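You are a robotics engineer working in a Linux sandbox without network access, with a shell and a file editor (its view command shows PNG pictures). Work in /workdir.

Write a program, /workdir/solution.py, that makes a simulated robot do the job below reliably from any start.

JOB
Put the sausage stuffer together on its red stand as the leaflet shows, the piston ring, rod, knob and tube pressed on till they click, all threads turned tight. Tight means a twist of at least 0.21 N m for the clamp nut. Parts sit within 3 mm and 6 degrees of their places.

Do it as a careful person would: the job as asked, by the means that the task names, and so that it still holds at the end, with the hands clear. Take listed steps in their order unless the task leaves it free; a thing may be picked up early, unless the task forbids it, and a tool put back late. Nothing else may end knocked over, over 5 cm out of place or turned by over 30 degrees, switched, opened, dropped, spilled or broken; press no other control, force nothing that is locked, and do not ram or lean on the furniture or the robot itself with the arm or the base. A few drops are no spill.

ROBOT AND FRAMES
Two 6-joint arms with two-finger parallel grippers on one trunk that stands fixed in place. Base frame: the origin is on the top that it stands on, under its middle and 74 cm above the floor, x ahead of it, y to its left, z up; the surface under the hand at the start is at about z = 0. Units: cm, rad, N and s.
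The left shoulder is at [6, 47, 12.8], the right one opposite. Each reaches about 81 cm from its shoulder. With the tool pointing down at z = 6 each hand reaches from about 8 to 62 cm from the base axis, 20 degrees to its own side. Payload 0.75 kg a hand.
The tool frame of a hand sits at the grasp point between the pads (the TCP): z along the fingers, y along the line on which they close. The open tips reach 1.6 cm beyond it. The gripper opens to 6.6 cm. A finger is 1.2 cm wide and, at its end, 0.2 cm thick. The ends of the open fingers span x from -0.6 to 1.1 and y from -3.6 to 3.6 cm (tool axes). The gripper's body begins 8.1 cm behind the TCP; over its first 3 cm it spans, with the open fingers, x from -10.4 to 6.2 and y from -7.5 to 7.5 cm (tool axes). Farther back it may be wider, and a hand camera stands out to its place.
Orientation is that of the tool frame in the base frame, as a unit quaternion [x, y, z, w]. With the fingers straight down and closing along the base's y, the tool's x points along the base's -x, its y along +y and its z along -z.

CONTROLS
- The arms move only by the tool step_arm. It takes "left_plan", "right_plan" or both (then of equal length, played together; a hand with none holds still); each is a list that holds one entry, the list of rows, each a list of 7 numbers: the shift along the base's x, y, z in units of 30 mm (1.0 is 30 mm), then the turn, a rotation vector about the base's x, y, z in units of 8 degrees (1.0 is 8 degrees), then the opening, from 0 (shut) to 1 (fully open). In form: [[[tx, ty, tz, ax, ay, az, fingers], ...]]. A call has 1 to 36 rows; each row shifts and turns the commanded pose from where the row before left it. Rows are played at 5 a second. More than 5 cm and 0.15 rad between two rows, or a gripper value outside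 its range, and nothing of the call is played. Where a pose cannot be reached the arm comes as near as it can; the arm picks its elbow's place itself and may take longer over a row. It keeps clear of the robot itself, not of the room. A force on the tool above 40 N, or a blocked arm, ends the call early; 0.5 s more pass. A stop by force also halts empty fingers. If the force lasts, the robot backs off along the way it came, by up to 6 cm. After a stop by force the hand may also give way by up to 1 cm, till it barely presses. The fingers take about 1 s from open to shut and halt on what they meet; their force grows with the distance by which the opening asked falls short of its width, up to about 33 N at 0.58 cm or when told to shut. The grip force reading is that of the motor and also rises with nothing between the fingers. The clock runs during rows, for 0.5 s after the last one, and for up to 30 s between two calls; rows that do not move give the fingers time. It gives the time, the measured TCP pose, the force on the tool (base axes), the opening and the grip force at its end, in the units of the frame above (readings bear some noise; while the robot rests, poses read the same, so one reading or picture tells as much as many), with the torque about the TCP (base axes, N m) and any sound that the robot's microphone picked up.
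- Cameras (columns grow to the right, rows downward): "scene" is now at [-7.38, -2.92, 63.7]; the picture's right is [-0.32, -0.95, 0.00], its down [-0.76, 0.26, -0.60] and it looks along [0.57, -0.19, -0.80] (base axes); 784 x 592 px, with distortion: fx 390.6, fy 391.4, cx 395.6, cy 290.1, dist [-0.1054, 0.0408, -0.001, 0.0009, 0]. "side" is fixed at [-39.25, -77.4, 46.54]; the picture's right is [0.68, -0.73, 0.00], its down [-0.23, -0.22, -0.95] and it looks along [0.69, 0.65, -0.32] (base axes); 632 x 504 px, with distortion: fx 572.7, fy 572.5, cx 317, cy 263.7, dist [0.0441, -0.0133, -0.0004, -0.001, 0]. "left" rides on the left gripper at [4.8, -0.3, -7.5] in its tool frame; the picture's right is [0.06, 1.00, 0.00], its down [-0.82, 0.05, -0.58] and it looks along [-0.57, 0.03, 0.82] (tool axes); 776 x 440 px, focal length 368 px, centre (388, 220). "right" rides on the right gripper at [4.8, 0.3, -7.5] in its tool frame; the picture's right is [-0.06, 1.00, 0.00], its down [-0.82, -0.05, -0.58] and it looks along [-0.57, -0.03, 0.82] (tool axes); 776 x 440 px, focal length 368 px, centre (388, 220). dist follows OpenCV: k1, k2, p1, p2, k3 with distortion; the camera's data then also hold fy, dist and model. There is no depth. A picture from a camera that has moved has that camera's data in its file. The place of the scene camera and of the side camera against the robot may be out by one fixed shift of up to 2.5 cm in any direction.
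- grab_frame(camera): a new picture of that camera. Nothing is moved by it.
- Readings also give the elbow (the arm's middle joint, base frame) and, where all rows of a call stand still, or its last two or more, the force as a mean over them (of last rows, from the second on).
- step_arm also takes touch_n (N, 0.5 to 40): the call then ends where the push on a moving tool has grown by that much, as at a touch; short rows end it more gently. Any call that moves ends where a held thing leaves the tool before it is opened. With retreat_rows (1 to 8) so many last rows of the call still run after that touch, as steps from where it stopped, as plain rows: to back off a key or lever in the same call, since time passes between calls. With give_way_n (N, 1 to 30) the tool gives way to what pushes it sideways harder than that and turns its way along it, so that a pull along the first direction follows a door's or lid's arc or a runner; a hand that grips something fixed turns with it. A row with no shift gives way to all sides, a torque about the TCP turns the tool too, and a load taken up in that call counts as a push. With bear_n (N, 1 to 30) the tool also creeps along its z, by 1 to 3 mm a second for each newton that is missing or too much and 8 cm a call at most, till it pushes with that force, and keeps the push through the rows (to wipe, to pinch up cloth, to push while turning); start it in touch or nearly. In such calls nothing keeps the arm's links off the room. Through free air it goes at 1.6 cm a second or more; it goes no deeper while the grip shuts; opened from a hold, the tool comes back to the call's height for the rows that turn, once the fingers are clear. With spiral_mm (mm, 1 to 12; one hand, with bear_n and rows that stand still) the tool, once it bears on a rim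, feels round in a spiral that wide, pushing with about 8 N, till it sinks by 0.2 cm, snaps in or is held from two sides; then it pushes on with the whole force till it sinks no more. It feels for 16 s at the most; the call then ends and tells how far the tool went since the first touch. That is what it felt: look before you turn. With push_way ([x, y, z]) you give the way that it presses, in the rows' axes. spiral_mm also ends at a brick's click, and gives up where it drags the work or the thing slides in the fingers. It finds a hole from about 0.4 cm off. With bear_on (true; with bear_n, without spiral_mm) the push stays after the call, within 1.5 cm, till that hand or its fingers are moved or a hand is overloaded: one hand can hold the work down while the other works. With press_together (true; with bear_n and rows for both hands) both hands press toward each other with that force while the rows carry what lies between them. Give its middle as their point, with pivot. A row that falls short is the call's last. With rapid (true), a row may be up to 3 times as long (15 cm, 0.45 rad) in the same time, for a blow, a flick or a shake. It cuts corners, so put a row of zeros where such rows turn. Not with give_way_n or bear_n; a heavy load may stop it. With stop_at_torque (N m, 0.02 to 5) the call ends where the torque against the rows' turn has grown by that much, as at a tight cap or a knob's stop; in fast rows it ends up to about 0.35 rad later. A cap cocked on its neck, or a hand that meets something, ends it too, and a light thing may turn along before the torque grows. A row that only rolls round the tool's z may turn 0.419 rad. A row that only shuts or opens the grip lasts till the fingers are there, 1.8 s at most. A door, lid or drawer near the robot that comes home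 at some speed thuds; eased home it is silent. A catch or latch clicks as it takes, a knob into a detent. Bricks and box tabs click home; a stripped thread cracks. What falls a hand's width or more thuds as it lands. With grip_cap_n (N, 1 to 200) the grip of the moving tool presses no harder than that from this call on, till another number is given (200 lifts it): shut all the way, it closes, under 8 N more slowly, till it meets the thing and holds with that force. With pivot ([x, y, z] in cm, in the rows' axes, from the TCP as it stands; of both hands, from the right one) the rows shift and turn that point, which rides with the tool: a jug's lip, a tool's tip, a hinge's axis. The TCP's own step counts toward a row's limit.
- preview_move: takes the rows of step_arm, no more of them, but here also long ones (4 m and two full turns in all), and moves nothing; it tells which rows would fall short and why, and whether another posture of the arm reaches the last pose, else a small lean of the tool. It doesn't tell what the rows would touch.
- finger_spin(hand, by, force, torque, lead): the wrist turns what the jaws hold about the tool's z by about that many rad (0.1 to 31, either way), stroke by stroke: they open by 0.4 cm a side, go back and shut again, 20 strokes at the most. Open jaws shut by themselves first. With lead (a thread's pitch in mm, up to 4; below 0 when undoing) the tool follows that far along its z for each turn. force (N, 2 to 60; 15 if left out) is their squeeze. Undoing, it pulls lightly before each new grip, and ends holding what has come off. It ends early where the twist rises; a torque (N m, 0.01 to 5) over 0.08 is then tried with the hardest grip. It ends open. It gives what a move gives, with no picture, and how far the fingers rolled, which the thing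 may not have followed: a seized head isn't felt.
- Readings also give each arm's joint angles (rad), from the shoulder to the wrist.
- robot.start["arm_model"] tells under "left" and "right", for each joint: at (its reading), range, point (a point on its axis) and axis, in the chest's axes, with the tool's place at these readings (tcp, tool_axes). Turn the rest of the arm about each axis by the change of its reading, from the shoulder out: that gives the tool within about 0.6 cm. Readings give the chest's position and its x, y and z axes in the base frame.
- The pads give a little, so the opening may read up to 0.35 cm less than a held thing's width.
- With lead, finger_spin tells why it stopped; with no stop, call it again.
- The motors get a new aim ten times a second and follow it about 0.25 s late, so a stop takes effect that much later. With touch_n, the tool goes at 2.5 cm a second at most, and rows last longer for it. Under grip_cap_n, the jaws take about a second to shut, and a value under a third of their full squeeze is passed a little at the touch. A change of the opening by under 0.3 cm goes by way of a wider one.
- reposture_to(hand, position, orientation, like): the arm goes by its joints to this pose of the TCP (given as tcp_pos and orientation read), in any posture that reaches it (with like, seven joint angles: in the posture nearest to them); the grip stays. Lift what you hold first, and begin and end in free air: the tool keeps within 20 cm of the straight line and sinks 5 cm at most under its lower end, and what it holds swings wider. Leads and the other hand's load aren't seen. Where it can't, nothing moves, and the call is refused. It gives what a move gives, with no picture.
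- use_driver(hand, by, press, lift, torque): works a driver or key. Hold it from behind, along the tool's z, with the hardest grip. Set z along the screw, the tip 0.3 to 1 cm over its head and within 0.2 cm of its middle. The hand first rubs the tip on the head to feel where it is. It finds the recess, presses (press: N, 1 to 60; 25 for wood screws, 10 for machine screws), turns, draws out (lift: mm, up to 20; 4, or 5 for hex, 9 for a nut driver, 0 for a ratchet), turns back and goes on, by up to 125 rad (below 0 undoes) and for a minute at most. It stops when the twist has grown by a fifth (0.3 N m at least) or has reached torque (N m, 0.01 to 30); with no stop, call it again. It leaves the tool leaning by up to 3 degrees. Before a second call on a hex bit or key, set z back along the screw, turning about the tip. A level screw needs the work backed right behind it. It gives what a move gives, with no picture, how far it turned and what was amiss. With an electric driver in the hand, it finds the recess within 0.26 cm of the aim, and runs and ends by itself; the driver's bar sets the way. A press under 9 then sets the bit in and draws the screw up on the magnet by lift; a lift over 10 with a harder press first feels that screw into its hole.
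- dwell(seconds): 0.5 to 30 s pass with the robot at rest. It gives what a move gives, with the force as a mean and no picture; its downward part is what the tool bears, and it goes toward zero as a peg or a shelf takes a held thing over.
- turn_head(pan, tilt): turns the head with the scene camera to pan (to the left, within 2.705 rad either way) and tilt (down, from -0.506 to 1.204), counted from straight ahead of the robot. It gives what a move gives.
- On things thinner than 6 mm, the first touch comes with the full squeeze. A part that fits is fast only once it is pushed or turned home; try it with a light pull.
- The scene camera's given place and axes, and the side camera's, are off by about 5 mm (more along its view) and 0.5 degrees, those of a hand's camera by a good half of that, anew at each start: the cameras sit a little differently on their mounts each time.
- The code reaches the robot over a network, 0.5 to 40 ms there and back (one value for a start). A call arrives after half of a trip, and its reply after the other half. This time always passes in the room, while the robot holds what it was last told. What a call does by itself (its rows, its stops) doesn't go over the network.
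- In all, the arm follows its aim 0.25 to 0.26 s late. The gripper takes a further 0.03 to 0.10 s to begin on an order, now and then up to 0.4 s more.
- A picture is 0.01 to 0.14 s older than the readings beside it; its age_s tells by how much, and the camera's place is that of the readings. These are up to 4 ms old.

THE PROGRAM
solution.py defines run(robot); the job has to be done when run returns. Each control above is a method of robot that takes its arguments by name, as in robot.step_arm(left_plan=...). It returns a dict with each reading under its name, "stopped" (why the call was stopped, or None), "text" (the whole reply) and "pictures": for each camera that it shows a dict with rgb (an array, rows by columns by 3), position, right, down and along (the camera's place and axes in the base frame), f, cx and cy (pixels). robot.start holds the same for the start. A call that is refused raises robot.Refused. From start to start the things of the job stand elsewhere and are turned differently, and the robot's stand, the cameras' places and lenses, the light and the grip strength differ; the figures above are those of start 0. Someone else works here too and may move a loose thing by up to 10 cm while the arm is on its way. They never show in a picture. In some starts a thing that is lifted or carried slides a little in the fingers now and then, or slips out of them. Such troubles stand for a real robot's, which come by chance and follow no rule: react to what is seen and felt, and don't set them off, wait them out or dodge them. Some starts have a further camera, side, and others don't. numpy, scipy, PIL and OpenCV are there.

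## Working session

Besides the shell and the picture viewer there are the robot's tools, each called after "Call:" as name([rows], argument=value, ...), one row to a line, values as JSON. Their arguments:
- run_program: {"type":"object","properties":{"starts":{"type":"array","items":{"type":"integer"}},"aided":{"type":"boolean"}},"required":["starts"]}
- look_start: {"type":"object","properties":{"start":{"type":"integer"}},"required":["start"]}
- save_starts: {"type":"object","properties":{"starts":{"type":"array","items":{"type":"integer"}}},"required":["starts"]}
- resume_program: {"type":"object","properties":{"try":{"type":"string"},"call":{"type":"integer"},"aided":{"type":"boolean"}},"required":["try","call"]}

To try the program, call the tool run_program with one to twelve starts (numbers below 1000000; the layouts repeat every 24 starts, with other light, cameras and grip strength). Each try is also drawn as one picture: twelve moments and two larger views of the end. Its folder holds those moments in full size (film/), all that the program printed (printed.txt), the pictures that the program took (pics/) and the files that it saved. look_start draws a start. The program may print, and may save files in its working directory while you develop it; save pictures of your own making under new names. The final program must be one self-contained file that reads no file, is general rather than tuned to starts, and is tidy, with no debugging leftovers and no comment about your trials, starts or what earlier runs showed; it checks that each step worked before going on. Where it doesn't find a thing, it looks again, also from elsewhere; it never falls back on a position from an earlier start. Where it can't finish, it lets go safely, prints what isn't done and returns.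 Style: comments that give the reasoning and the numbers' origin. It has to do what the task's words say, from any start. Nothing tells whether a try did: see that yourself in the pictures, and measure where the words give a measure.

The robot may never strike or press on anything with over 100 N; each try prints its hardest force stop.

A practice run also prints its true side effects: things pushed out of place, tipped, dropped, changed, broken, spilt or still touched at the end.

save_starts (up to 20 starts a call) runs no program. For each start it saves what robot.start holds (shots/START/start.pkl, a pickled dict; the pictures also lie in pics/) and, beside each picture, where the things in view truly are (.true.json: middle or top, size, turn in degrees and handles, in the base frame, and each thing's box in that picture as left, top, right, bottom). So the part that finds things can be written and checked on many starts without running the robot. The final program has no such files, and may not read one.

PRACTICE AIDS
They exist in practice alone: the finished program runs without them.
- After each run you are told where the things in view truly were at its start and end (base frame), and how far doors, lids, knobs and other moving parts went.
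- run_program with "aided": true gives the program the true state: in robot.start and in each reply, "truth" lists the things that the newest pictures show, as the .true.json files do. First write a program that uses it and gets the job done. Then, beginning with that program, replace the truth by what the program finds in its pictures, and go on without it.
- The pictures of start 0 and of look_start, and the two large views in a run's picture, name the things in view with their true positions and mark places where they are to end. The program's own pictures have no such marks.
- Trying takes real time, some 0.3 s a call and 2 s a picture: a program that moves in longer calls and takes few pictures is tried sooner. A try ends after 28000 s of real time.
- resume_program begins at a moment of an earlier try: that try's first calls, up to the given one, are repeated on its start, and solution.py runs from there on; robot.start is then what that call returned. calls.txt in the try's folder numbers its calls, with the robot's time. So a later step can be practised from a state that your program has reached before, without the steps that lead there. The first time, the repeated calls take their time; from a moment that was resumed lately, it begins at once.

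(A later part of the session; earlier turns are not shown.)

```bash
cd /workdir && cat src/f_arm.py; cat src/e_room.py; cat dev/wrap.py; cat build.sh
```

```text
# ---------------------------------------------------------------- moving

class Stuck(Exception):
    """An attempt that can't be finished."""


class Dropped(Stuck):
    """The part has left the fingers."""


class BadGrip(Stuck):
    """The part can't be fitted the way it is held."""


class Arm:
    """One arm, commanded in true poses.

    Friction and sag make each joint stop short of its aim, so the aim is set ahead of the
    wanted angle. What this model misses is followed, from move to move, by a Kalman filter.
    """

    # In rad, fitted to some hundred moves: friction, its growth with the load, and the sag.
    FRICTION = np.array([2, 9.5, 8.5, 3, 5, 4]) * 1e-3
    FRICTION_BY_LOAD = np.array([0, 3.7, 0, 0, 0, 0]) * 1e-3
    SAG_BY_LOAD = np.array([0, -8, -3.7, 0, 0, 0]) * 1e-3
    SCATTER = 0.003
    OPEN = 6.6

    def __init__(self, robot, side, room):
        self.robot, self.side, self.room = robot, side, room
        self.model = Kinematics(robot.start["arm_model"][side], np.array(robot.start["chest position"]))
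        self.opening = self.OPEN  # as asked; `width` is as read
        self.way = np.zeros(6)  # the direction in which each joint last moved
        self.heard = ""  # all sounds since this was last cleared
        self.read(robot.start)
        self.start_over()
        self.mount = inv(self.read_pose) @ Picture(robot.start["pictures"][side]).camera
        self.calibration = self.table = None

    def start_over(self):
        """The robot has taken the measured pose as its command, with the sag made up for."""
        sag = self.SAG_BY_LOAD * self.model.load(self.q)
        self.aim, self.miss_doubt = self.q.copy(), spread(0.2, 0.4)
        self.miss = -np.linalg.solve(self.to_joints(self.q), sag)

    def read(self, reply):
        """Take the joint angles (good to 0.5 mrad) sharpened by the TCP's reading (0.1 mm, 1 mrad)."""
        self.reply, self.width = reply, reply[self.side + "_gripper_width"]
        self.force, self.twist = np.array(reply[self.side + "_force"]), reply[self.side + "_ft_torque"][2]
        *axis, w = reply[self.side + "_orientation"]
        self.read_pose = pose(reply[self.side + "_tcp_pos"], rot(unit(np.array(axis)) * 2 * np.arctan2(norm(axis), w)))
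        q = np.array(reply[self.side + "_joint angles"])[JOINTS]
        T, J = self.model.jacobian(q)
        weighted = J.T / np.repeat([0.012, 0.001], 3) ** 2
        self.q = q + np.linalg.solve(weighted @ J + np.eye(6) / 0.0005 ** 2, weighted @ twist_to(self.read_pose, T))

    @property
    def pose(self):
        return self.model.true(self.q)

    def frame(self):
        return self.robot.grab_frame(camera=self.side)["pictures"][self.side]

    def look(self):
        mount = self.calibration.mount
        picture = Picture(self.frame(), self.pose @ mount, mount, self.width)
        picture.table = self.table
        return picture

    def play(self, twists, **options):
        """Play twists of the commanded pose as rows. False if the stop that was asked for came."""
        rows = [[*(t[:3] / 3), *(np.degrees(t[3:]) / 8), self.opening / self.OPEN] for t in twists]
        for first in range(0, len(rows), 36):
            try:
                self.read(self.robot.step_arm(**{self.side + "_plan": [rows[first:first + 36]]}, **options))
            except self.robot.Refused as refusal:
                raise Stuck(f"a move was refused: {refusal}") from None
            why, self.heard = self.reply["stopped"], self.heard + str(self.reply.get("heard", ""))
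            if why or "commanded pose is now" in self.reply["text"]:
                self.start_over()
            if (why and "left the tool" in why) or (self.opening == 0 and self.width < 0.3):
                raise Dropped("there is nothing between the fingers")
            if why and ("passed its limit" in why or not options):
                raise Stuck("the arm ran into something")
            if why:
                return False
        return True

    def send(self, aims):
        """Go through joint aims, one to a row where a row's limits (5 cm, 0.15 rad) allow."""
        twists, last = [], self.model.forward(self.aim)[0]
        for aim in aims:
            T = self.model.forward(aim)[0]
            step = twist_to(T, last)
            n = int(max(norm(step[:3]) / 4.9, norm(step[3:]) / 0.147)) + 1
            twists += [step / n] * n
            last, self.aim = T, aim
        self.play(twists)

    def to_joints(self, q):
        """Matrix from `miss` (a shift along the base's axes, a turn about the tool's) to joint angles."""
        T, J = self.model.jacobian(q)
        G = inv(J)
        return np.c_[G[:, :3], G[:, 3:] @ T[:3, :3]]

    def ahead(self, q, way):
        """The aim at which joints that move in these directions come to rest at q."""
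        load = self.model.load(q)
        friction = self.FRICTION + self.FRICTION_BY_LOAD * np.abs(load)
        return q + way * friction + self.SAG_BY_LOAD * load + self.to_joints(q) @ self.miss

    def learn(self, moved, travel):
        """Update `miss` from the joints that have just moved freely. It drifts by about
        3 mrad a joint for each radian of travel."""
        G = self.to_joints(self.q)
        self.miss_doubt += inv(G) @ np.diag(0.003 ** 2 * (travel + 0.05)) @ inv(G).T
        H, error = G[moved], np.clip(self.aim - self.ahead(self.q, self.way), -0.015, 0.015)[moved]
        gain = self.miss_doubt @ H.T @ inv(H @ self.miss_doubt @ H.T + self.SCATTER ** 2 * np.eye(len(H)))
        self.miss += gain @ error
        self.miss_doubt -= gain @ H @ self.miss_doubt

    def follow(self, path, pace, free=True):
        """Go through joint vectors at `pace` cm a row. `free`: nothing is touched on the way."""
        aims, aim, first, wanted, run = [], self.aim, self.q, self.q, np.zeros(6)
        for start, end in zip([self.q, *path], path):
            move = self.model.jacobian((start + end) / 2)[1] @ (end - start)
            n = int(max(norm(move[:3]) / pace, norm(move[3:]) / min(0.13, 0.06 * pace))) + 1
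            for q in np.linspace(start, end, n + 1)[1:]:
                # A joint is thrown into reverse only for more than an encoder's step.
                step = q - wanted
                moves = (step * self.way > 0) | (np.abs(step) > 0.0015)
                run = np.where(moves, step + run * (run * step > 0), run)
                self.way, wanted = np.where(moves, np.sign(step), self.way), np.where(moves, q, wanted)
                aim = np.where(moves, self.ahead(q, self.way), aim)
                aims.append(aim)
        self.send(aims)
        if free:
            self.learn(np.abs(run) > 0.012, np.abs(self.q - first))

    def move(self, goal, pace=1.5, free=True, partly=False):
        """Go along the straight line to a pose, or with `partly` as far as it is in reach."""
        start, path = self.pose, [self.q]
        move = twist_to(goal, start)
        n = int(max(norm(move[:3]) / pace, norm(move[3:]) / 0.1)) + 1
        while len(path) <= n and (q := self.model.solve(nudge(start, move * len(path) / n), path[-1])) is not None:
            path.append(q)
        if len(path) <= n and not partly:
            raise Stuck("a pose is out of reach")
        self.follow(path[1:], 1.01 * pace, free)

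    def withdraw(self, shift):
        self.move(pose(shift) @ self.pose, 0.9, partly=True)

    def settle(self, goal, way, tolerance, point=(0, 0, 0)):
        """Come to `goal` ready to go on along `way`, with the tool's `point` within the tolerance
        of that line and 2 mm along it. Joints stick and then jump, so a correction takes a
        run-up of 12 mrad, and each move still scatters by 0.6 mm: it is repeated till one is good."""
        self.move(goal)
        q, miss = self.model.solve(goal, self.q), self.miss.copy()
        if q is None:
            raise Stuck("a pose is out of reach")
        rate = np.linalg.solve(self.model.jacobian(q)[1], np.r_[way, 0, 0, 0])
        for _ in range(12):
            error = put(goal, point) - put(self.pose, point)
            if norm(np.cross(error, way)) < tolerance and abs(error @ way) < 0.2:
                break
            if norm((self.miss - miss)[:3]) > 0.7:  # the model is never that far out
                self.miss = miss
                raise Stuck("something is in the hand's way")
            self.way = np.where(rate > 0, 1, -1)
            back = self.ahead(q - self.way * np.maximum(0.4 * np.abs(rate), 0.012), -self.way)
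            self.send([back, back, self.ahead(q, self.way), self.ahead(q, self.way)])
            self.learn(self.way != 0, np.zeros(6))

    def grip(self, opening):
        """Move the fingers. The aim goes to the middle of the joints' friction first, so that
        the arm neither presses nor creeps when it is shaken."""
        self.opening, self.way = float(np.clip(opening, 0, self.OPEN)), np.zeros(6)
        self.send([self.ahead(self.q, self.way)] * 2)

    def roll(self, angle, step, **options):
        """Turn the last joint alone, by `step` rad a row."""
        axis = self.model.forward(self.aim)[0][:3, :3] @ rot(-self.miss[3:]) @ UP
        self.aim = self.aim + angle * np.eye(6)[5]
        self.miss[3:] = rot(-angle * UP) @ self.miss[3:]
        n = int(abs(angle) / step) + 1
        return self.play([np.r_[0, 0, 0, axis * angle / n]] * n, **options)

    def column(self, q):
        """Postures straight above this one, every 3 cm, as far as the arm reaches."""
        nodes, T = [q], self.model.true(q)
        while len(nodes) < 10 and (q := self.model.solve(shifted(z=3 * len(nodes)) @ T, q)) is not None:
            nodes.append(q)
        return nodes

    def route(self, ups, downs, free):
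        """The shortest way up one column, across by free postures and down the other (A*).
        Across, the joints move evenly, if need be by way of postures scattered round the columns."""
        def length(a, b):
            return norm((b - a) * [40, 40, 30, 10, 15, 5], axis=-1)  # cm that a radian moves the hand

        dice = np.random.default_rng(0)
        vias = [q for q in dice.choice(ups + downs, 400) + dice.normal(0, 0.3, (400, 6)) if self.model.allows(q)]
        nodes = np.array(downs + ups + vias)
        toll = np.r_[3 * np.arange(len(downs)), 3 * np.arange(len(ups)), [12] * len(vias)]
        todo, rest = {k for k, q in enumerate(nodes) if free(q)}, length(nodes, downs[0])
        queue = [(toll[k] + rest[k], toll[k], [k]) for k in sorted(todo) if 0 <= k - len(downs) < len(ups)]
        heapq.heapify(queue)
        rest[:len(downs)] = 0
        for _ in range(4000 if min(todo, default=np.inf) < len(downs) else 0):
            if not queue:
                break
            _, cost, way = heapq.heappop(queue)
            a, b = nodes[way[-2:][0]], nodes[way[-1]]
            if way[-1] not in todo or not all(map(free, np.linspace(a, b, int(length(a, b) / 1.5) + 2))):
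                continue
            if way[-1] < len(downs):
                # Doubled corners give the lagging arm time to reach them.
                return ups[1:way[0] - len(downs)] + list(np.repeat(nodes[way], 2, axis=0)) + downs[:way[-1]][::-1]
            todo.remove(way[-1])
            costs = cost + length(b, nodes) + toll
            for k in todo:
                heapq.heappush(queue, (costs[k] + rest[k], costs[k], way + [k]))
        return None

    def travel(self, q_goal, load=(), opening=None):
        """Go by a clear way, with `load` (points in the tool frame) in the hand. On the move the
        arm strays by up to 1 cm, so narrow ways are taken slowly, and a narrow end from rest."""
        points = np.vstack([hand_points(max(self.width, opening or 0)), *load])

        def gap(q):
            return self.room.arm_gap(self.model, q, points, ["clutter"])

        def free(q):
            return gap(q) > margin and put(self.model.true(q), points)[:, 2].min() > CLUTTER_TOP + margin

        for margin in 1.5, 1.0, 0.5:
            if path := self.route(self.column(self.q), self.column(q_goal), free):
                break
        else:
            raise Stuck("there is no clear way for the arm")
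        end = []
        while gap(path[-1]) <= margin:
            end.insert(0, path.pop())
        self.opening = opening or self.opening
        self.follow(path, margin * (1.7 if len(load) else 2.3))
        if end:
            self.settle(self.model.true(path[-1]), -UP, 0.15)
            self.follow(end, 1.0)


# ---------------------------------------------------------------- keeping clear

def box_points(low, high):
    """Points on a box's faces, close enough that a tie rod can't pass far between them."""
    points = grid(*(np.linspace(a, b, int((b - a) / 1.2) + 2) for a, b in zip(low, high)))
    return points[(np.isclose(points, low) | np.isclose(points, high)).any(1)]


# The gripper behind its fingers, in the tool frame, as measured with the other hand's camera:
# rail, its tapered plate, motor, the unused camera with its strut, the hand camera, the wrist.
HAND_BODY = np.vstack([box_points(*box) for box in [
    ((-2.4, -7.5, -10.7), (2.4, 7.5, -8.1)),
    *[((0.15 * y - 3.5, -y, -10.7), (3.5 - 0.15 * y, y, -10.3)) for y in (1, 2.5, 3.5, 5)],
    ((-2.5, -1.8, -14), (2.5, 1.8, -10.7)), ((-10.4, -2.1, -14.5), (-5, 2.1, -10.2)),
    ((-5, -1, -13), (-2.5, 1, -10.5)), ((3.5, -1.2, -9.5), (6.2, 1.2, -6.8)),
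    ((-2.7, -2.7, -20), (2.7, 2.7, -14))]])
# One finger in slices: z, its reach along x, and along y beyond half the opening.
FINGER = np.vstack([grid(np.linspace(x0, x1, 5), np.linspace(y0, y1, 3), [z]) for z, x0, x1, y0, y1 in [
    (1.6, -0.3, 0.85, 0, 0.2), (0.6, -0.6, 1.1, 0.1, 0.55), (-0.5, -0.95, 1.3, 0.2, 1.0),
    (-2, -1.5, 1.7, 0.35, 1.6), (-3.5, -2.0, 2.3, 0.5, 2.3), (-5, -2.6, 3.0, 0.6, 2.8),
    (-6.5, -2.6, 3.0, 0.3, 2.8), (-8, -2, 2, 0.3, 2.8)]])
# The forearm's underside, as (along it from the wrist, sideways, down): motors, then the tube.
FOREARM = [grid(np.arange(-2, 12, 1.2), span(4.4, 1.1), [2.3]), grid(np.arange(11.5, 28, 1.2), span(2.2, 1.1), [1.7])]
TIP = 1.6  # the fingertips' reach beyond the TCP
CLUTTER_TOP = 4  # the height of the rack and of the other kit's parts


def hand_points(opening):
    finger = FINGER + [0, opening / 2, 0]
    return np.vstack([HAND_BODY, finger, finger * [1, -1, 1]])


def part_points(kind):
    return np.vstack([s.edges(100 * np.ones(3))[0][::3] for s in SOLIDS[kind]])


def part_posts(kind, T):
    """Upright cylinders (x, y, radius, top) that enclose a part."""
    points = put(T, part_points(kind))
    if kind == "yoke":
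        spine, radius = put(T, grid(span(5.6, 1.4), [0], [0])), 2.15
    elif abs(T[2, 2]) < 0.9:
        spine = put(T, np.linspace(0, 2, 8)[:, None] * middle_of(kind)[:3, 3])
        radius = SOLIDS[kind][0].outline[:, 0].max()
    else:
        spine, radius = T[None, :3, 3], norm(points[:, :2] - T[:2, 3], axis=1).max()
    return [(x, y, radius, points[:, 2].max()) for x, y, _ in spine]


class Room:
    """What the arms must keep clear of: upright cylinders by name, and the leaning leaflet."""

    LEAFLET_LEAN, LEAFLET_TOP = 0.58, 26.5  # cm back for each cm up, and its height

    def __init__(self):
        self.leaflet_foot = np.inf
        # The head's pole, and each arm's base plate and shoulder.
        self.posts = {"robot": [(0, 0, 5.5, 10), (-2, 0, 4, 70)]
                      + [(6, y, r, top) for y in (-47, 47) for r, top in ((11, 2.5), (6.8, 18))]}

    def add_stand(self, T):
        posts = [(0, 0, 3.6, 6.4), (-4.2, 0, 1.55, 4.55), (-5.6, 0, 1.1, 4.1)]
        posts += [(x, y, 1.9, 0.9) for x in span(3.4, 3.4) for y in span(6, 3)]
        ties = [(0, y, 0.4, TIE_ROD_TOP) for y in (-TIE_ROD_Y, TIE_ROD_Y)]
        for name, local in ("stand", posts), ("tie rods", ties):
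            self.posts[name] = [(*put(T, [x, y, 0])[:2], r, top) for x, y, r, top in local]

    def gap(self, points, without=()):
        """The least distance from the points to anything but the table and the named things."""
        posts = np.array([p for name, group in self.posts.items() if name not in without for p in group])
        low, high = points.min(0) - 5, points.max(0) + 5
        posts = posts[(posts[:, 3] > low[2]) & ((posts[:, :2] + posts[:, 2:3] > low[:2])
                                                & (posts[:, :2] - posts[:, 2:3] < high[:2])).all(1)]
        x, y, z = points.T[:, :, None]
        to_posts = np.maximum(np.hypot(x - posts[:, 0], y - posts[:, 1]) - posts[:, 2], z - posts[:, 3])
        before = (self.leaflet_foot + self.LEAFLET_LEAN * z - x) / np.hypot(1, self.LEAFLET_LEAN)
        return min(to_posts.min(initial=5), np.maximum(before, z - self.LEAFLET_TOP).min())

    def arm_gap(self, kinematics, q, points, without=()):
        """The same for an arm: its forearm, and `points` that ride with its tool."""
        T, axes, joints = kinematics.forward(kinematics.bent(q))
        forearm = np.vstack([joints[4] + local @ [-axes[3], side, np.cross(side, axes[3])]
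                             for local, side in zip(FOREARM, (axes[4], axes[2]))])
        return min(self.gap(put(T, points), without), self.gap(forearm, without),
                   put(T, HAND_BODY)[:, 2].min())


def downward(heading, lean=0.0):
    """Tool pose with the fingers down. Its camera looks along `heading` (degrees from x),
    and the fingers lean that way by `lean`, about the line on which they close."""
    return turned(z=heading) @ turned(y=180 - lean)




# ======== development wrapper (not part of the final program)
import pickle as _pk, time as _tm, traceback as _tb, os as _os, re as _re
np.set_printoptions(precision=2, suppress=True, linewidth=220)
_LOG, _FITS, _ST = [], [], {"job": None, "n": 0}
_NAMES={'base seal':'seal','stuffer barrel':'barrel','piston':'piston','yoke bar':'yoke','guide bush':'bush','piston ring':'ring','push rod':'rod','clamp nut':'nut','palm knob':'knob','stuffing tube':'tube'}
_STD = ("t:", "left_", "right_", "chest", "head", "right joints", "left joints", "truth")
class _Rec:
    def __init__(s, robot):
        s._r, s.start, s.Refused = robot, robot.start, robot.Refused
    def __getattr__(s, name):
        def call(**kw):
            r = getattr(s._r, name)(**kw)
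            _ST["n"] += 1
            e = {k: v for k, v in r.items() if k != "pictures"}
            pics = {c: dict(p, rgb=cv2.imencode(".png", p["rgb"])[1]) for c, p in (r.get("pictures") or {}).items()}
            for c, p in (r.get("pictures") or {}).items(): _ST["last"] = (_ST["n"], p["rgb"]); _IDS[id(p["rgb"])] = _ST["n"]; _KEEP.append(p["rgb"]); del _KEEP[:-40]
            job = _ST["job"]
            _LOG.append(dict(n=_ST["n"], name=name, kw=kw, r=e, pics=pics, aim=None if job is None else job.arm.aim))
            if name != "grab_frame":
                sd = "left" if "left_plan" in kw or kw.get("hand") == "left" else "right"
                extra = " | ".join(l for l in r["text"].split("\n") if l.strip() and not l.startswith(_STD))
                rows = len(kw.get(sd + "_plan", [[]])[0]); opt = {k: v for k, v in kw.items() if "plan" not in k}
                print(f"  #{_ST['n']} t{r.get('t')} {name[:4]} {sd[0]}{rows} {opt or ''} p{r.get(sd+'_tcp_pos')} F{r.get(sd+'_force')} Mz{r.get(sd+'_ft_torque',[0]*3)[2]} q6 {r.get(sd+'_joint angles',[0])[-1]} w{r.get(sd+'_gripper_width')} g{r.get(sd+'_finger_force')} {extra[:400]}")
            elif r.get("truth") and job is not None and job.arm.calibration:
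                S = job.stand; c = min([np.array([x, y, 0]) for x in (35.9, 30.9) for y in (-20.78, -15.78)], key=lambda c: norm(c - S[:3, 3]))
                near = [(f"{_NAMES[t['name']]}", np.round(np.array(t["centre"]) - c, 2).tolist(), t["tilt"], t.get("yaw")) for t in r["truth"] if t["name"] in _NAMES and (_NAMES[t["name"]] == _ST.get("cur"))]
                if job.held:
                    H = job.arm.pose @ job.held[1]; near.append(("believed", np.round((inv(S) @ H @ middle_of(kind_of(job.held[0])))[:3, 3], 2).tolist()))
                print(f"  #{_ST['n']} pic truth", near)
            return r
        return call
_IDS, _KEEP = {}, []
_fit, _seek = fit, seek
def _logged(pictures, solids, guess, doubt, others, out, who):
    name = next((n for n, s in SOLIDS.items() if s is solids), "other"); job = _ST["job"]; p = pictures[-1]
    rel = twist_to(inv(job.stand) @ out[0], EYE); d = twist_to(out[0], guess)
    ax = job.stand[:3, :3].T @ out[0][:3, 2]
    print(f"    fit {who} {name} share {out[1]:.2f} moved mm{d[:3]*10} deg{np.degrees(d[3:])} at{rel[:3]} axis{np.degrees(ax[:2])}")
    _FITS.append(dict(n=_IDS.get(id(p.rgb)), who=who, name=name, guess=guess, doubt=doubt, T=out[0], share=out[1], camera=p.camera, mount=job.arm.calibration.mount, width=job.arm.width,
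                      others=[(next((n for n, s in SOLIDS.items() if s is so), None), T) for so, T in others], table=p.table, q=job.arm.q, stand=job.stand))
def fit(pictures, solids, guess, doubt, others=(), *a, **k):
    out = _fit(pictures, solids, guess, doubt, others, *a, **k)
    import sys
    who = sys._getframe(1).f_code.co_name
    if who in ("measure_held", "sight_stand"): _logged(pictures, solids, guess, doubt, others, out, "firm" if who[0] == "m" else who)
    return out
def seek(picture, solids, guess, doubt, others):
    out = _seek(picture, solids, guess, doubt, others)
    import sys
    who = sys._getframe(1).f_code.co_name
    _logged([picture], solids, guess, doubt, others, out, {"sought": "loose", "pick": "confirm"}.get(who, who))
    return out
_search = search
def search(pictures, kind, *a):
    out = _search(pictures, kind, *a)
    print(f"    search {kind} in {len(pictures)}:", " ".join(f"{m:.2f}{T[:3, 3].round(1)}z{T[2, 2]:.1f}" for m, T in out[:3]))
    return out
_mh = Job.measure_held
def _mh2(self, picture):
    g = self.gripped
    try: return _mh(self, picture)
    finally:
        if self.gripped is not g: d = twist_to(self.gripped, g); print(f"    SLID {self.held[0]} mm{d[:3]*10} deg{np.degrees(d[3:])}")
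Job.measure_held = _mh2
def _trace(cls, *names):
    for n in names:
        if not hasattr(cls, n): continue
        def make(f, n):
            def g(self, *a, **k):
                if a and isinstance(a[0], str): _ST["cur"] = a[0].split()[0]
                print(f"> {n} {[x for x in a if isinstance(x,(str,int,float))]} cpu{_tm.process_time():.0f}")
                r = f(self, *a, **k)
                if isinstance(r, (tuple, float, bool, int)) and len(str(r)) < 80: print(f"< {n} {r}")
                if n == "survey":
                    print("stand", self.stand[:2, 3], np.degrees(rotvec(self.stand[:3, :3])[2]), "cal", self.arm.calibration.x[:12] * 1e3, "foot", self.room.leaflet_foot, "clutter", len(self.room.posts["clutter"]))
                    print({k: T[:3, 3].round(1).tolist() for k, T in self.parts.items()})
                return r
            return g
        setattr(cls, n, make(getattr(cls, n), n))
_lower, _settle = Job.lower, Arm.settle
def _lower2(self, goal, *a):
    r = _lower(self, goal, *a); H = self.arm.pose @ self.steered
    print(f"    lower to {a[0]:.2f}: {r:.2f} aside(base) {(H[:3, 3] - put(goal, r * UP)) * 10}"); return r
def _settle2(self, goal, way, tol, point=(0, 0, 0)):
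    _settle(self, goal, way, tol, point); print("    settled", (put(self.pose, point) - put(goal, point)) * 10)
Job.lower, Arm.settle = _lower2, _settle2
_trace(Job, *globals().get("_TRACED", "survey pick bring let_go hunt press tighten enter lay_down rub sight_nut".split()))
# state after each step, for resume_program
_CL = {c.__name__: c for c in (Job, Arm, Room, Kinematics, Calibration, Picture)}
class _P(_pk.Pickler):
    def persistent_id(s, o):
        if isinstance(o, _Rec): return "robot"
        if isinstance(o, type) and o.__name__ in _CL: return o.__name__
class _U(_pk.Unpickler):
    def persistent_load(s, k): return _ST["robot"] if k == "robot" else _CL[k]
_attempt = Job.attempt
def _attempt2(self, *a):
    _ST["step"] = _ST.get("step", 0) + 1
    if _ST["step"] <= _ST.get("skip", 0): return True
    if _ST["step"] > globals().get("_LAST", 99): raise SystemError("stopped on purpose")
    r = _attempt(self, *a)
    print(f"= step {_ST['step']} {a} done at call {_ST['n']} cpu{_tm.process_time():.0f}")
    if r and _ST["step"] > 1:
        with open(f"state{_ST['step']}.pkl", "wb") as h: _P(h).dump((_ST["n"], _ST["step"], dict(self.__dict__, views=[])))
    return r
Job.attempt = _attempt2
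_init = Job.__init__
def _new(self, robot):
    _ST["robot"] = robot
    if "_RESUME" in globals():
        import io, base64
        _ST["n"], _ST["skip"], self.__dict__ = _U(io.BytesIO(base64.b64decode(_RESUME))).load()
        self.arm.read(robot.start)
    else: _init(self, robot)
    _ST["job"] = self
Job.__init__ = _new
_run = run
def run(robot):
    st = robot.start
    _LOG.append(dict(n=0, name="start", kw={}, r={k: v for k, v in st.items() if k != "pictures"}, pics={c: dict(p, rgb=cv2.imencode(".png", p["rgb"])[1]) for c, p in (st.get("pictures") or {}).items()}))
    try:
        import contextlib
        with open("trace.txt", "w", buffering=1) as f, contextlib.redirect_stdout(f):
            try: _run(_Rec(robot))
            except Exception: print(_tb.format_exc())
    finally:
        _pk.dump(dict(log=_LOG, fits=_FITS), open("log.pkl", "wb"))
        T = open("trace.txt").read().split("\n")
        print("\n".join([l[:200] for l in T if l and not l.startswith((" ", ">", "<", "{", "stand ", "="))][-8:]))
#!/bin/bash
# ./build.sh [final | runs/NNN_startS/stateK.pkl]
cd /workdir
if [ "$1" = final ]; then cat src/*.py > solution.py; else cat src/*.py dev/wrap.py > solution.py; fi
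if [ -f "$1" ]; then echo "_RESUME = '$(base64 -w0 $1)'" >> solution.py; fi
python -c "import runpy;runpy.run_path('solution.py')" && echo built
```

```bash
cd /workdir && cat src/a_geo.py src/b_parts.py src/c_see.py
```

```text
"""Put the sausage stuffer together with the right arm, in the leaflet's order.

The arm's readings are degrees off and its joints stick, while the fits are half a
millimetre wide. So the program first calibrates the arm on pictures of the fixed stand,
and then, for each part: finds it, picks it up, measures how it lies in the fingers,
steers the part (not the hand) to its place, and checks that it sits there.

Units are cm, rad, N and s. A pose is a 4 x 4 matrix; a twist is a shift and a rotation
vector, both along the base axes, about the origin of the pose that it is applied to.
"""
import heapq
import itertools

import cv2
import numpy as np

# ---------------------------------------------------------------- poses

EYE = np.eye(4)
UP = np.array([0.0, 0.0, 1.0])
inv = np.linalg.inv
norm = np.linalg.norm


def rot(vector):
    return cv2.Rodrigues(np.array(vector, float))[0]


def rotvec(R):
    """Rotation vector of R; written out because OpenCV's rounds tiny turns to zero."""
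    v = np.array([R[2, 1] - R[1, 2], R[0, 2] - R[2, 0], R[1, 0] - R[0, 1]]) / 2
    sine, cosine = norm(v), (np.trace(R) - 1) / 2
    if cosine < -0.9:
        return cv2.Rodrigues(np.array(R))[0].ravel()
    return v * np.arctan2(sine, cosine) / max(sine, 1e-12)


def pose(p=(0, 0, 0), R=EYE[:3, :3]):
    T = np.eye(4)
    T[:3, :3], T[:3, 3] = R, p
    return T


def turned(x=0.0, y=0.0, z=0.0):
    """A pure rotation, by a rotation vector in degrees."""
    return pose(R=rot(np.radians([x, y, z])))


def shifted(x=0.0, y=0.0, z=0.0):
    return pose((x, y, z))


def put(T, points):
    return np.asarray(points) @ T[:3, :3].T + T[:3, 3]


def nudge(T, twist):
    return pose(T[:3, 3] + twist[:3], rot(twist[3:]) @ T[:3, :3])


def twist_to(goal, T):
    return np.r_[goal[:3, 3] - T[:3, 3], rotvec(goal[:3, :3] @ T[:3, :3].T)]


def carry(origin, point):
    """Matrix that restates a twist about `origin` as a twist about `point`."""
    A = np.eye(6)
    A[:3, 3:] = np.cross(EYE[:3, :3], point - origin).T
    return A


def in_axes(T):
    """Matrix that restates a twist along T's own axes along the base axes."""
    return np.kron(np.eye(2), T[:3, :3])


def unit(v):
    return v / np.maximum(norm(v, axis=-1, keepdims=True), 1e-12)


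def grid(*axes):
    return np.stack(np.meshgrid(*axes, indexing="ij"), -1).reshape(-1, len(axes))


def span(reach, step):
    """Values from -reach to reach, zero among them."""
    n = int(round(reach / step))
    return np.arange(-n, n + 1) * step


# ---------------------------------------------------------------- solids

EDGE_STEP = 0.25  # between samples on an edge: 9 px at the fingers, 3 px from high above


class Lathe:
    """A solid of revolution about z, from its (radius, z) outline.

    `blind` lists the outline's corners that show no usable edge in a picture.
    """

    def __init__(self, outline, T=EYE, blind=()):
        self.outline, self.T, self.blind = np.array(outline, float), T, blind

    def edges(self, eye):
        """Points and directions of the circles, and of the silhouette seen from `eye`."""
        eye = put(inv(self.T), eye)
        points, ways = [], []
        for i, (r, z) in enumerate(self.outline):
            if r > 0 and i not in self.blind:
                a = np.linspace(0, 2 * np.pi, int(2 * np.pi * r / EDGE_STEP) + 8, endpoint=False)
                points.append(np.c_[r * np.cos(a), r * np.sin(a), z + 0 * a])
                ways.append(np.c_[-np.sin(a), np.cos(a), 0 * a])
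        for (r0, z0), (r1, z1) in zip(self.outline, self.outline[1:]):
            if z1 - z0 < 0.05:
                continue
            slope = (r1 - r0) / (z1 - z0)
            cosine = (r0 + slope * (eye[2] - z0)) / np.hypot(*eye[:2])
            n = int((z1 - z0) / EDGE_STEP) + 1
            t = (np.arange(n) + 0.5) / n
            for side in (-1, 1) if abs(cosine) < 1 else ():
                a = np.arctan2(eye[1], eye[0]) + side * np.arccos(cosine)
                r = r0 + (r1 - r0) * t
                points.append(np.c_[r * np.cos(a), r * np.sin(a), z0 + (z1 - z0) * t])
                ways.append(np.tile([slope * np.cos(a), slope * np.sin(a), 1], (n, 1)))
        return put(self.T, np.vstack(points)), np.vstack(ways) @ self.T[:3, :3].T

    def hit(self, eye, rays):
        """Distance along each ray to the surface, infinite where it misses."""
        o, d = put(inv(self.T), eye), rays @ self.T[:3, :3]
        best = np.full(len(d), np.inf)
        with np.errstate(all="ignore"):
            for (r0, z0), (r1, z1) in zip(self.outline, self.outline[1:]):
                if z0 == z1:
                    t = (z0 - o[2]) / d[:, 2]
                    r = np.hypot(o[0] + t * d[:, 0], o[1] + t * d[:, 1])
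                    best = np.where((t > 0) & (t < best) & ((r - r0) * (r - r1) <= 0), t, best)
                    continue
                slope = (r1 - r0) / (z1 - z0)
                u, v = r0 + slope * (o[2] - z0), slope * d[:, 2]
                a = d[:, 0] ** 2 + d[:, 1] ** 2 - v * v
                b = d[:, :2] @ o[:2] - u * v
                root = np.sqrt(b * b - a * (o[:2] @ o[:2] - u * u))
                for t in (-b - root) / a, (-b + root) / a:
                    z = o[2] + t * d[:, 2]
                    best = np.where((t > 0) & (t < best) & ((z - z0) * (z - z1) <= 0), t, best)
        return best


class Slab:
    """A flat box with rounded corners, from z = 0 up."""

    def __init__(self, half_x, half_y, corner, height):
        a = (np.arange(4)[:, None] + np.linspace(0, 1, 4)).ravel() * np.pi / 2
        signs = np.repeat([[1, 1], [-1, 1], [-1, -1], [1, -1]], 4, axis=0)
        self.rim = signs * [half_x - corner, half_y - corner] + corner * np.c_[np.cos(a), np.sin(a)]
        self.sides = np.roll(self.rim, -1, axis=0) - self.rim
        self.height = height
        out = unit(self.sides[:, ::-1] * [1, -1])
        self.normals = np.vstack([np.c_[out, np.zeros(len(out))], UP, -UP])
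        self.offsets = np.r_[(out * self.rim).sum(1), height, 0]

    def edges(self, eye):
        points, ways = [], []
        for (start, side), z in itertools.product(zip(self.rim, self.sides), (0, self.height)):
            n = int(norm(side) / EDGE_STEP) + 1
            points.append(np.c_[start + side * (np.arange(n)[:, None] + 0.5) / n, np.full(n, z)])
            ways.append(np.tile(np.r_[side, 0], (n, 1)))
        return np.vstack(points), np.vstack(ways)

    def hit(self, eye, rays):
        slant = rays @ self.normals.T
        with np.errstate(all="ignore"):
            t = (self.offsets - self.normals @ eye) / slant
        enter = np.where(slant < 0, t, -np.inf).max(1)
        leave = np.where(slant > 0, t, np.inf).min(1)
        return np.where((enter < leave) & (enter > 0), enter, np.inf)


class Wires:
    """Bare straight edges that hide nothing."""

    def __init__(self, ends, count):
        ends = np.array(ends, float)
        ways = ends[:, 1] - ends[:, 0]
        t = np.linspace(0.1, 0.9, count)[:, None]
        self.points = (ends[:, None, 0] + t * ways[:, None]).reshape(-1, 3)
        self.ways = np.repeat(ways, count, axis=0)

    def edges(self, eye):
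        return self.points, self.ways

    def hit(self, eye, rays):
        return np.full(len(rays), np.inf)


# ---------------------------------------------------------------- the kit

# All sizes were measured by fitting these outlines to close-up pictures from many sides.
# A part's origin is the middle of its underside, z its axis. The stand's origin is on the
# table under the cup, with the spout towards -x and the tie rods along y.
TIE_ROD_Y, TIE_ROD_TOP = 5.41, 20.76
SPOUT = shifted(z=3.0) @ turned(y=-90)

SOLIDS = {
    "stand": [
        Slab(4.97, 7.48, 0.2, 0.6),
        Lathe([(3.606, 0.6), (3.606, 6.38), (3.247, 6.38), (3.247, 4.6), (1.144, 4.6), (0, 4.6)],
              blind=[0]),
        Lathe([(1.54, 3), (1.54, 5.26), (1.064, 5.26), (1.064, 6.555), (0.65, 6.555), (0.65, 3.5)],
              SPOUT, blind=[0, 5]),
        *[Lathe([(0.39, 0.6), (0.39, TIE_ROD_TOP), (0, TIE_ROD_TOP)], shifted(y=y), blind=[0])
          for y in (-TIE_ROD_Y, TIE_ROD_Y)],
        *[Lathe([(0.476, 0.6), (0.476, 0.975), (0, 0.975)], shifted(x, y))
          for x in (-3.72, 3.72) for y in (-6.22, 6.22)]],
    "seal": [Lathe([(2.09, 0), (2.99, 0), (2.99, 0.5), (2.09, 0.5), (2.09, 0)], blind=[4])],
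    "piston": [Lathe([(0, 0), (2.61, 0), (2.61, 0.85), (2.0, 0.85), (2.0, 1.66), (1.11, 1.66),
                      (1.11, 3.4), (0.6, 3.4), (0.6, 1.5)], blind=[8])],
    "ring": [Lathe([(2.054, 0), (2.583, 0), (2.583, 0.7), (2.054, 0.7), (2.054, 0)], blind=[4])],
    "rod": [Lathe([(0, 0), (0.45, 0), (0.6, 0.15), (0.6, 14.85), (0.45, 15), (0, 15)], blind=[3])],
    "barrel": [Lathe([(2.7, 0), (3.0, 0), (3.0, 12.5), (2.7, 12.5), (2.7, 0)], blind=[0, 4])],
    "yoke": [
        Slab(7.06, 1.95, 1.19, 1.2),
        *[Lathe([(r, 1.2), (0, 1.2)], shifted(x))
          for x, r in ((0, 1.0), (TIE_ROD_Y, 0.44), (-TIE_ROD_Y, 0.44))]],
    "bush": [Lathe([(0, 0), (0.9, 0), (0.9, 1.14), (1.5, 1.14), (1.5, 2), (0.64, 2), (0.64, 0)],
                   blind=[6])],
    "nut": [Lathe([(0, 0), (0.835, 0), (0.835, 0.56), (1.44, 0.56), (1.44, 1.6), (0.39, 1.6),
                   (0.39, 0)], blind=[6])],
    "knob": [Lathe([(0, 0), (1.37, 0), (1.37, 1.58), (2.175, 1.58), (2.175, 2.65), (1.0, 3.3),
                    (0, 3.35)], blind=[5])],
    "tube": [Lathe([(0, 0), (1.58, 0), (1.58, 1.6), (1.4, 1.6), (0.9, 2.8), (0.78, 10), (0, 10)],
                   blind=[3, 4])],
}
SYMMETRIC = "seal", "ring", "rod", "barrel", "yoke"  # the same either way up


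def finger_corners(opening, side):
    """Corners of a finger's outline in the tool frame, fitted to pictures at four openings:
    the tip's two corners, and a point up the inner and up the outer edge."""
    corners = np.array([(0.85, 0.02, 1.6), (-0.165, 0, 1.57), (-2.156, 0.552, -4), (1.587, 1.572, -2)])
    return (corners + [0, opening / 2, 0]) * [1, side, 1]


def finger_edges(opening):
    fingers = [finger_corners(opening, side) for side in (-1, 1)]
    return [Wires([c[[i, j]] for c in fingers for i, j in ((0, 1), (1, 2), (0, 3))], 16)]


# ---------------------------------------------------------------- pictures

class Picture:
    """One picture, the pose of its camera, and the maps that the searches read."""

    def __init__(self, data, camera=None, mount=None, opening=None):
        self.rgb = data["rgb"]
        given = np.array([data["right"], data["down"], data["along"]]).T
        self.camera = pose(data["position"], given) if camera is None else camera
        self.focal = np.array([data["f"], data.get("fy", data["f"])])
        self.centre = np.array([data["cx"], data["cy"]]) - 0.5
        self.dist = data.get("dist")
        # The square root evens out the grain between dark and bright places.
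        self.fine = cv2.GaussianBlur(16 * np.sqrt(self.rgb.astype(np.float32) + 4), (0, 0), 0.7)
        logs = np.log(cv2.GaussianBlur(self.rgb.astype(np.float32), (0, 0), 1.0) + 6)
        self.hue = logs @ np.float32([[0, 1, 0], [1, -1, -1], [0, 0, 1]])  # see COLOURS
        self.table = np.zeros(3)
        self.open = np.zeros(self.rgb.shape[:2], np.uint8)
        self.open[4:-4, 4:-4] = 1
        if mount is not None:
            self.mask_fingers(mount, opening)

    def mask_fingers(self, mount, opening):
        """Close the wedge behind each finger's outline, and the finger's base below it."""
        fingers = np.zeros_like(self.open)
        for side in (-1, 1):
            tip, heel, inner, outer = finger_corners(opening, side)
            base = np.array([3.0, side * (opening / 2 + 1.0), -5.2])
            wedge = [tip, heel, inner, base, outer + 0.8 * (outer - tip)]
            wedge, base = [self.pixels(put(inv(mount), p)) for p in (wedge, [base, base + [0, side, 0]])]
            far = [wedge[k] + 900 * unit(wedge[k] - wedge[k0]) for k, k0 in ((2, 1), (4, 0))]
            for corners in [wedge[0], wedge[1], *far], [base[0], base[0] + 30 * (base[1] - base[0]), far[0]]:
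                cv2.fillConvexPoly(fingers, cv2.convexHull(np.int32(np.round(corners))), 1)
        self.open[cv2.dilate(fingers, np.ones((9, 9), np.uint8)) > 0] = 0

    def pixels(self, seen):
        """Pixels of points given in the camera's own frame; far outside for those behind it."""
        xy = np.clip(seen[..., :2] / np.maximum(seen[..., 2:], 0.1), -50, 50)
        if self.dist is not None:
            k1, k2, p1, p2, k3 = self.dist
            x, y = xy[..., 0], xy[..., 1]
            rr = np.minimum(x * x + y * y, 2.5)
            skew = np.stack([2 * p1 * x * y + p2 * (rr + 2 * x * x),
                             2 * p2 * x * y + p1 * (rr + 2 * y * y)], -1)
            xy = xy * (1 + rr * (k1 + rr * (k2 + rr * k3)))[..., None] + skew
        return np.where(seen[..., 2:] > 0.1, xy * self.focal + self.centre, -1e3)

    def project(self, points):
        return self.pixels(put(inv(self.camera), points))

    def read(self, image, pixels):
        ij = np.rint(pixels).astype(int)
        return image[ij[..., 1].clip(0, len(image) - 1), ij[..., 0].clip(0, image.shape[1] - 1)]

    def shows(self, points, bodies):
        """Which points are in view: not behind a finger or one of the (solids, pose) bodies."""
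        eye = self.camera[:3, 3]
        seen = self.read(self.open, self.project(points)) > 0
        rays, reach = unit(points - eye), norm(points - eye, axis=1)
        for solids, T in bodies:
            for solid in solids:
                i = np.flatnonzero(seen)
                seen[i] = solid.hit(put(inv(T), eye), rays[i] @ T[:3, :3]) > reach[i] - 0.06
        return seen

    def outline(self, solids, T, others=()):
        """The body's visible edge samples: points, and their normals in the picture."""
        eye = put(inv(T), self.camera[:3, 3])
        points, ways = (np.vstack(v) for v in zip(*(s.edges(eye) for s in solids)))
        points, ways = put(T, points), unit(ways) @ T[:3, :3].T
        seen = self.shows(points, [(solids, T), *others])
        points, ways = points[seen], ways[seen]
        along = unit(self.project(points + 0.01 * ways) - self.project(points))
        return points, along[:, ::-1] * [-1, 1]

    def nearest_edges(self, pixels, normals, reach):
        """Along each normal: sub-pixel offset and strength of the best edge within reach."""
        steps = np.arange(-reach - 1, reach + 1.01, 0.5)
        profile = 0
        for aside in (-1, 0, 1):
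            line = (pixels + aside * normals[:, ::-1] * [-1, 1])[:, None] + steps[:, None] * normals[:, None]
            profile += cv2.remap(self.fine, line.astype(np.float32), None, cv2.INTER_LINEAR,
                                 borderMode=cv2.BORDER_REPLICATE) / 3
        strength, steps = contrast(profile[:, 2:] - profile[:, :-2]), steps[2:-2]
        before, here, after = strength[:, :-2], strength[:, 1:-1], strength[:, 2:]
        merit = here * (here >= before) * (here > after) * np.exp(-(steps / reach) ** 2)
        best = np.arange(len(pixels)), merit.argmax(1)
        bend = np.minimum(before[best] - 2 * here[best] + after[best], -1e-6)
        offset = steps[best[1]] + np.clip(0.25 * (before[best] - after[best]) / bend, -0.5, 0.5)
        return offset, here[best] * (merit[best] > 0)

    def support(self, solids, T, others, twists):
        """For each of these twists of the body, how well its outline lies on blurred edges."""
        points, normals = self.outline(solids, T, others)
        pixels = self.project(points + twists[:, None, :3] + np.cross(twists[:, None, 3:], points - T[:3, 3]))
        blurred = cv2.GaussianBlur(self.fine, (0, 0), 1.5)
        change = sum(self.read(slope, pixels) * normals[:, [k]]
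                     for k, slope in enumerate(np.gradient(blurred, axis=(1, 0))))
        return (np.minimum(contrast(change), 2.5) * self.read(self.open, pixels)).sum(1)

    def evidence(self, solids, T, others, reach):
        """What the edges say about a twist of the body: information matrix, pull, and the
        share of its visible outline that lies on an edge of the picture."""
        points, normals = self.outline(solids, T, others)
        if len(points) < 8:
            return np.zeros((6, 6)), np.zeros(6), 0.0
        pixels = self.project(points)
        offset, strength = self.nearest_edges(pixels, normals, reach)
        slide = np.stack([((self.project(points + 0.01 * e) - pixels) * normals).sum(1) / 0.01
                          for e in EYE[:3, :3]], 1)
        J = np.c_[slide, np.cross(points - T[:3, 3], slide)]
        # A clear edge is good to 0.7 px; faint ones (grain is about 2) and far ones count less.
        weight = np.clip((strength - 2) / 8, 0, 1) / (1 + (offset / (0.3 * reach)) ** 2) / 0.7 ** 2
        share = np.mean((strength > 3.5) & (np.abs(offset) < 1.2))
        return J.T @ (J * weight[:, None]), J.T @ (weight * offset), share


def contrast(change):
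    """Size of a change of colour; hue counts double, as shadows and gloss leave it alone."""
    grey = change.mean(-1)
    return np.sqrt(grey ** 2 + 4 * ((change - grey[..., None]) ** 2).sum(-1))


def spread(shift, turn_degrees, axes=EYE):
    """Covariance of a twist from its standard deviations along the given axes."""
    sigma = np.r_[np.broadcast_to(shift, 3), np.radians(np.broadcast_to(turn_degrees, 3))]
    return in_axes(axes) @ np.diag(sigma ** 2) @ in_axes(axes).T


def fit(pictures, solids, guess, doubt, others=(), reaches=(8, 6, 4, 3, 2.5, 2), start=None):
    """Pull a body onto the edges in the pictures, held to `guess` by the covariance `doubt`.

    Returns its pose, the best share of outline that any picture confirms, and the covariance.
    """
    T, prior = guess if start is None else start, inv(doubt)
    for reach in reaches:
        information, pull, shares = zip(*(p.evidence(solids, T, others, reach) for p in pictures))
        covariance = inv(sum(information) + prior)
        T = nudge(T, covariance @ (sum(pull) + prior @ twist_to(guess, T)))
    return T, max(shares), covariance


def seek(picture, solids, guess, doubt, others):
    """Fit a body that may lie too far from the guess for the nearest edges to be its own:
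    start from the best of many poses within the doubt. Returns its pose and share."""
    twists = np.random.default_rng(0).normal(size=(1500, 6)) @ np.linalg.cholesky(doubt).T
    best = twists[np.argsort(-picture.support(solids, guess, others, twists))[:4]]
    starts = [guess] + [nudge(guess, twist) for twist in best]
    fits = [fit([picture], solids, guess, doubt, others, (6, 5, 4, 3, 2, 2), start) for start in starts]
    return max(fits, key=lambda f: f[1])[:2]
```

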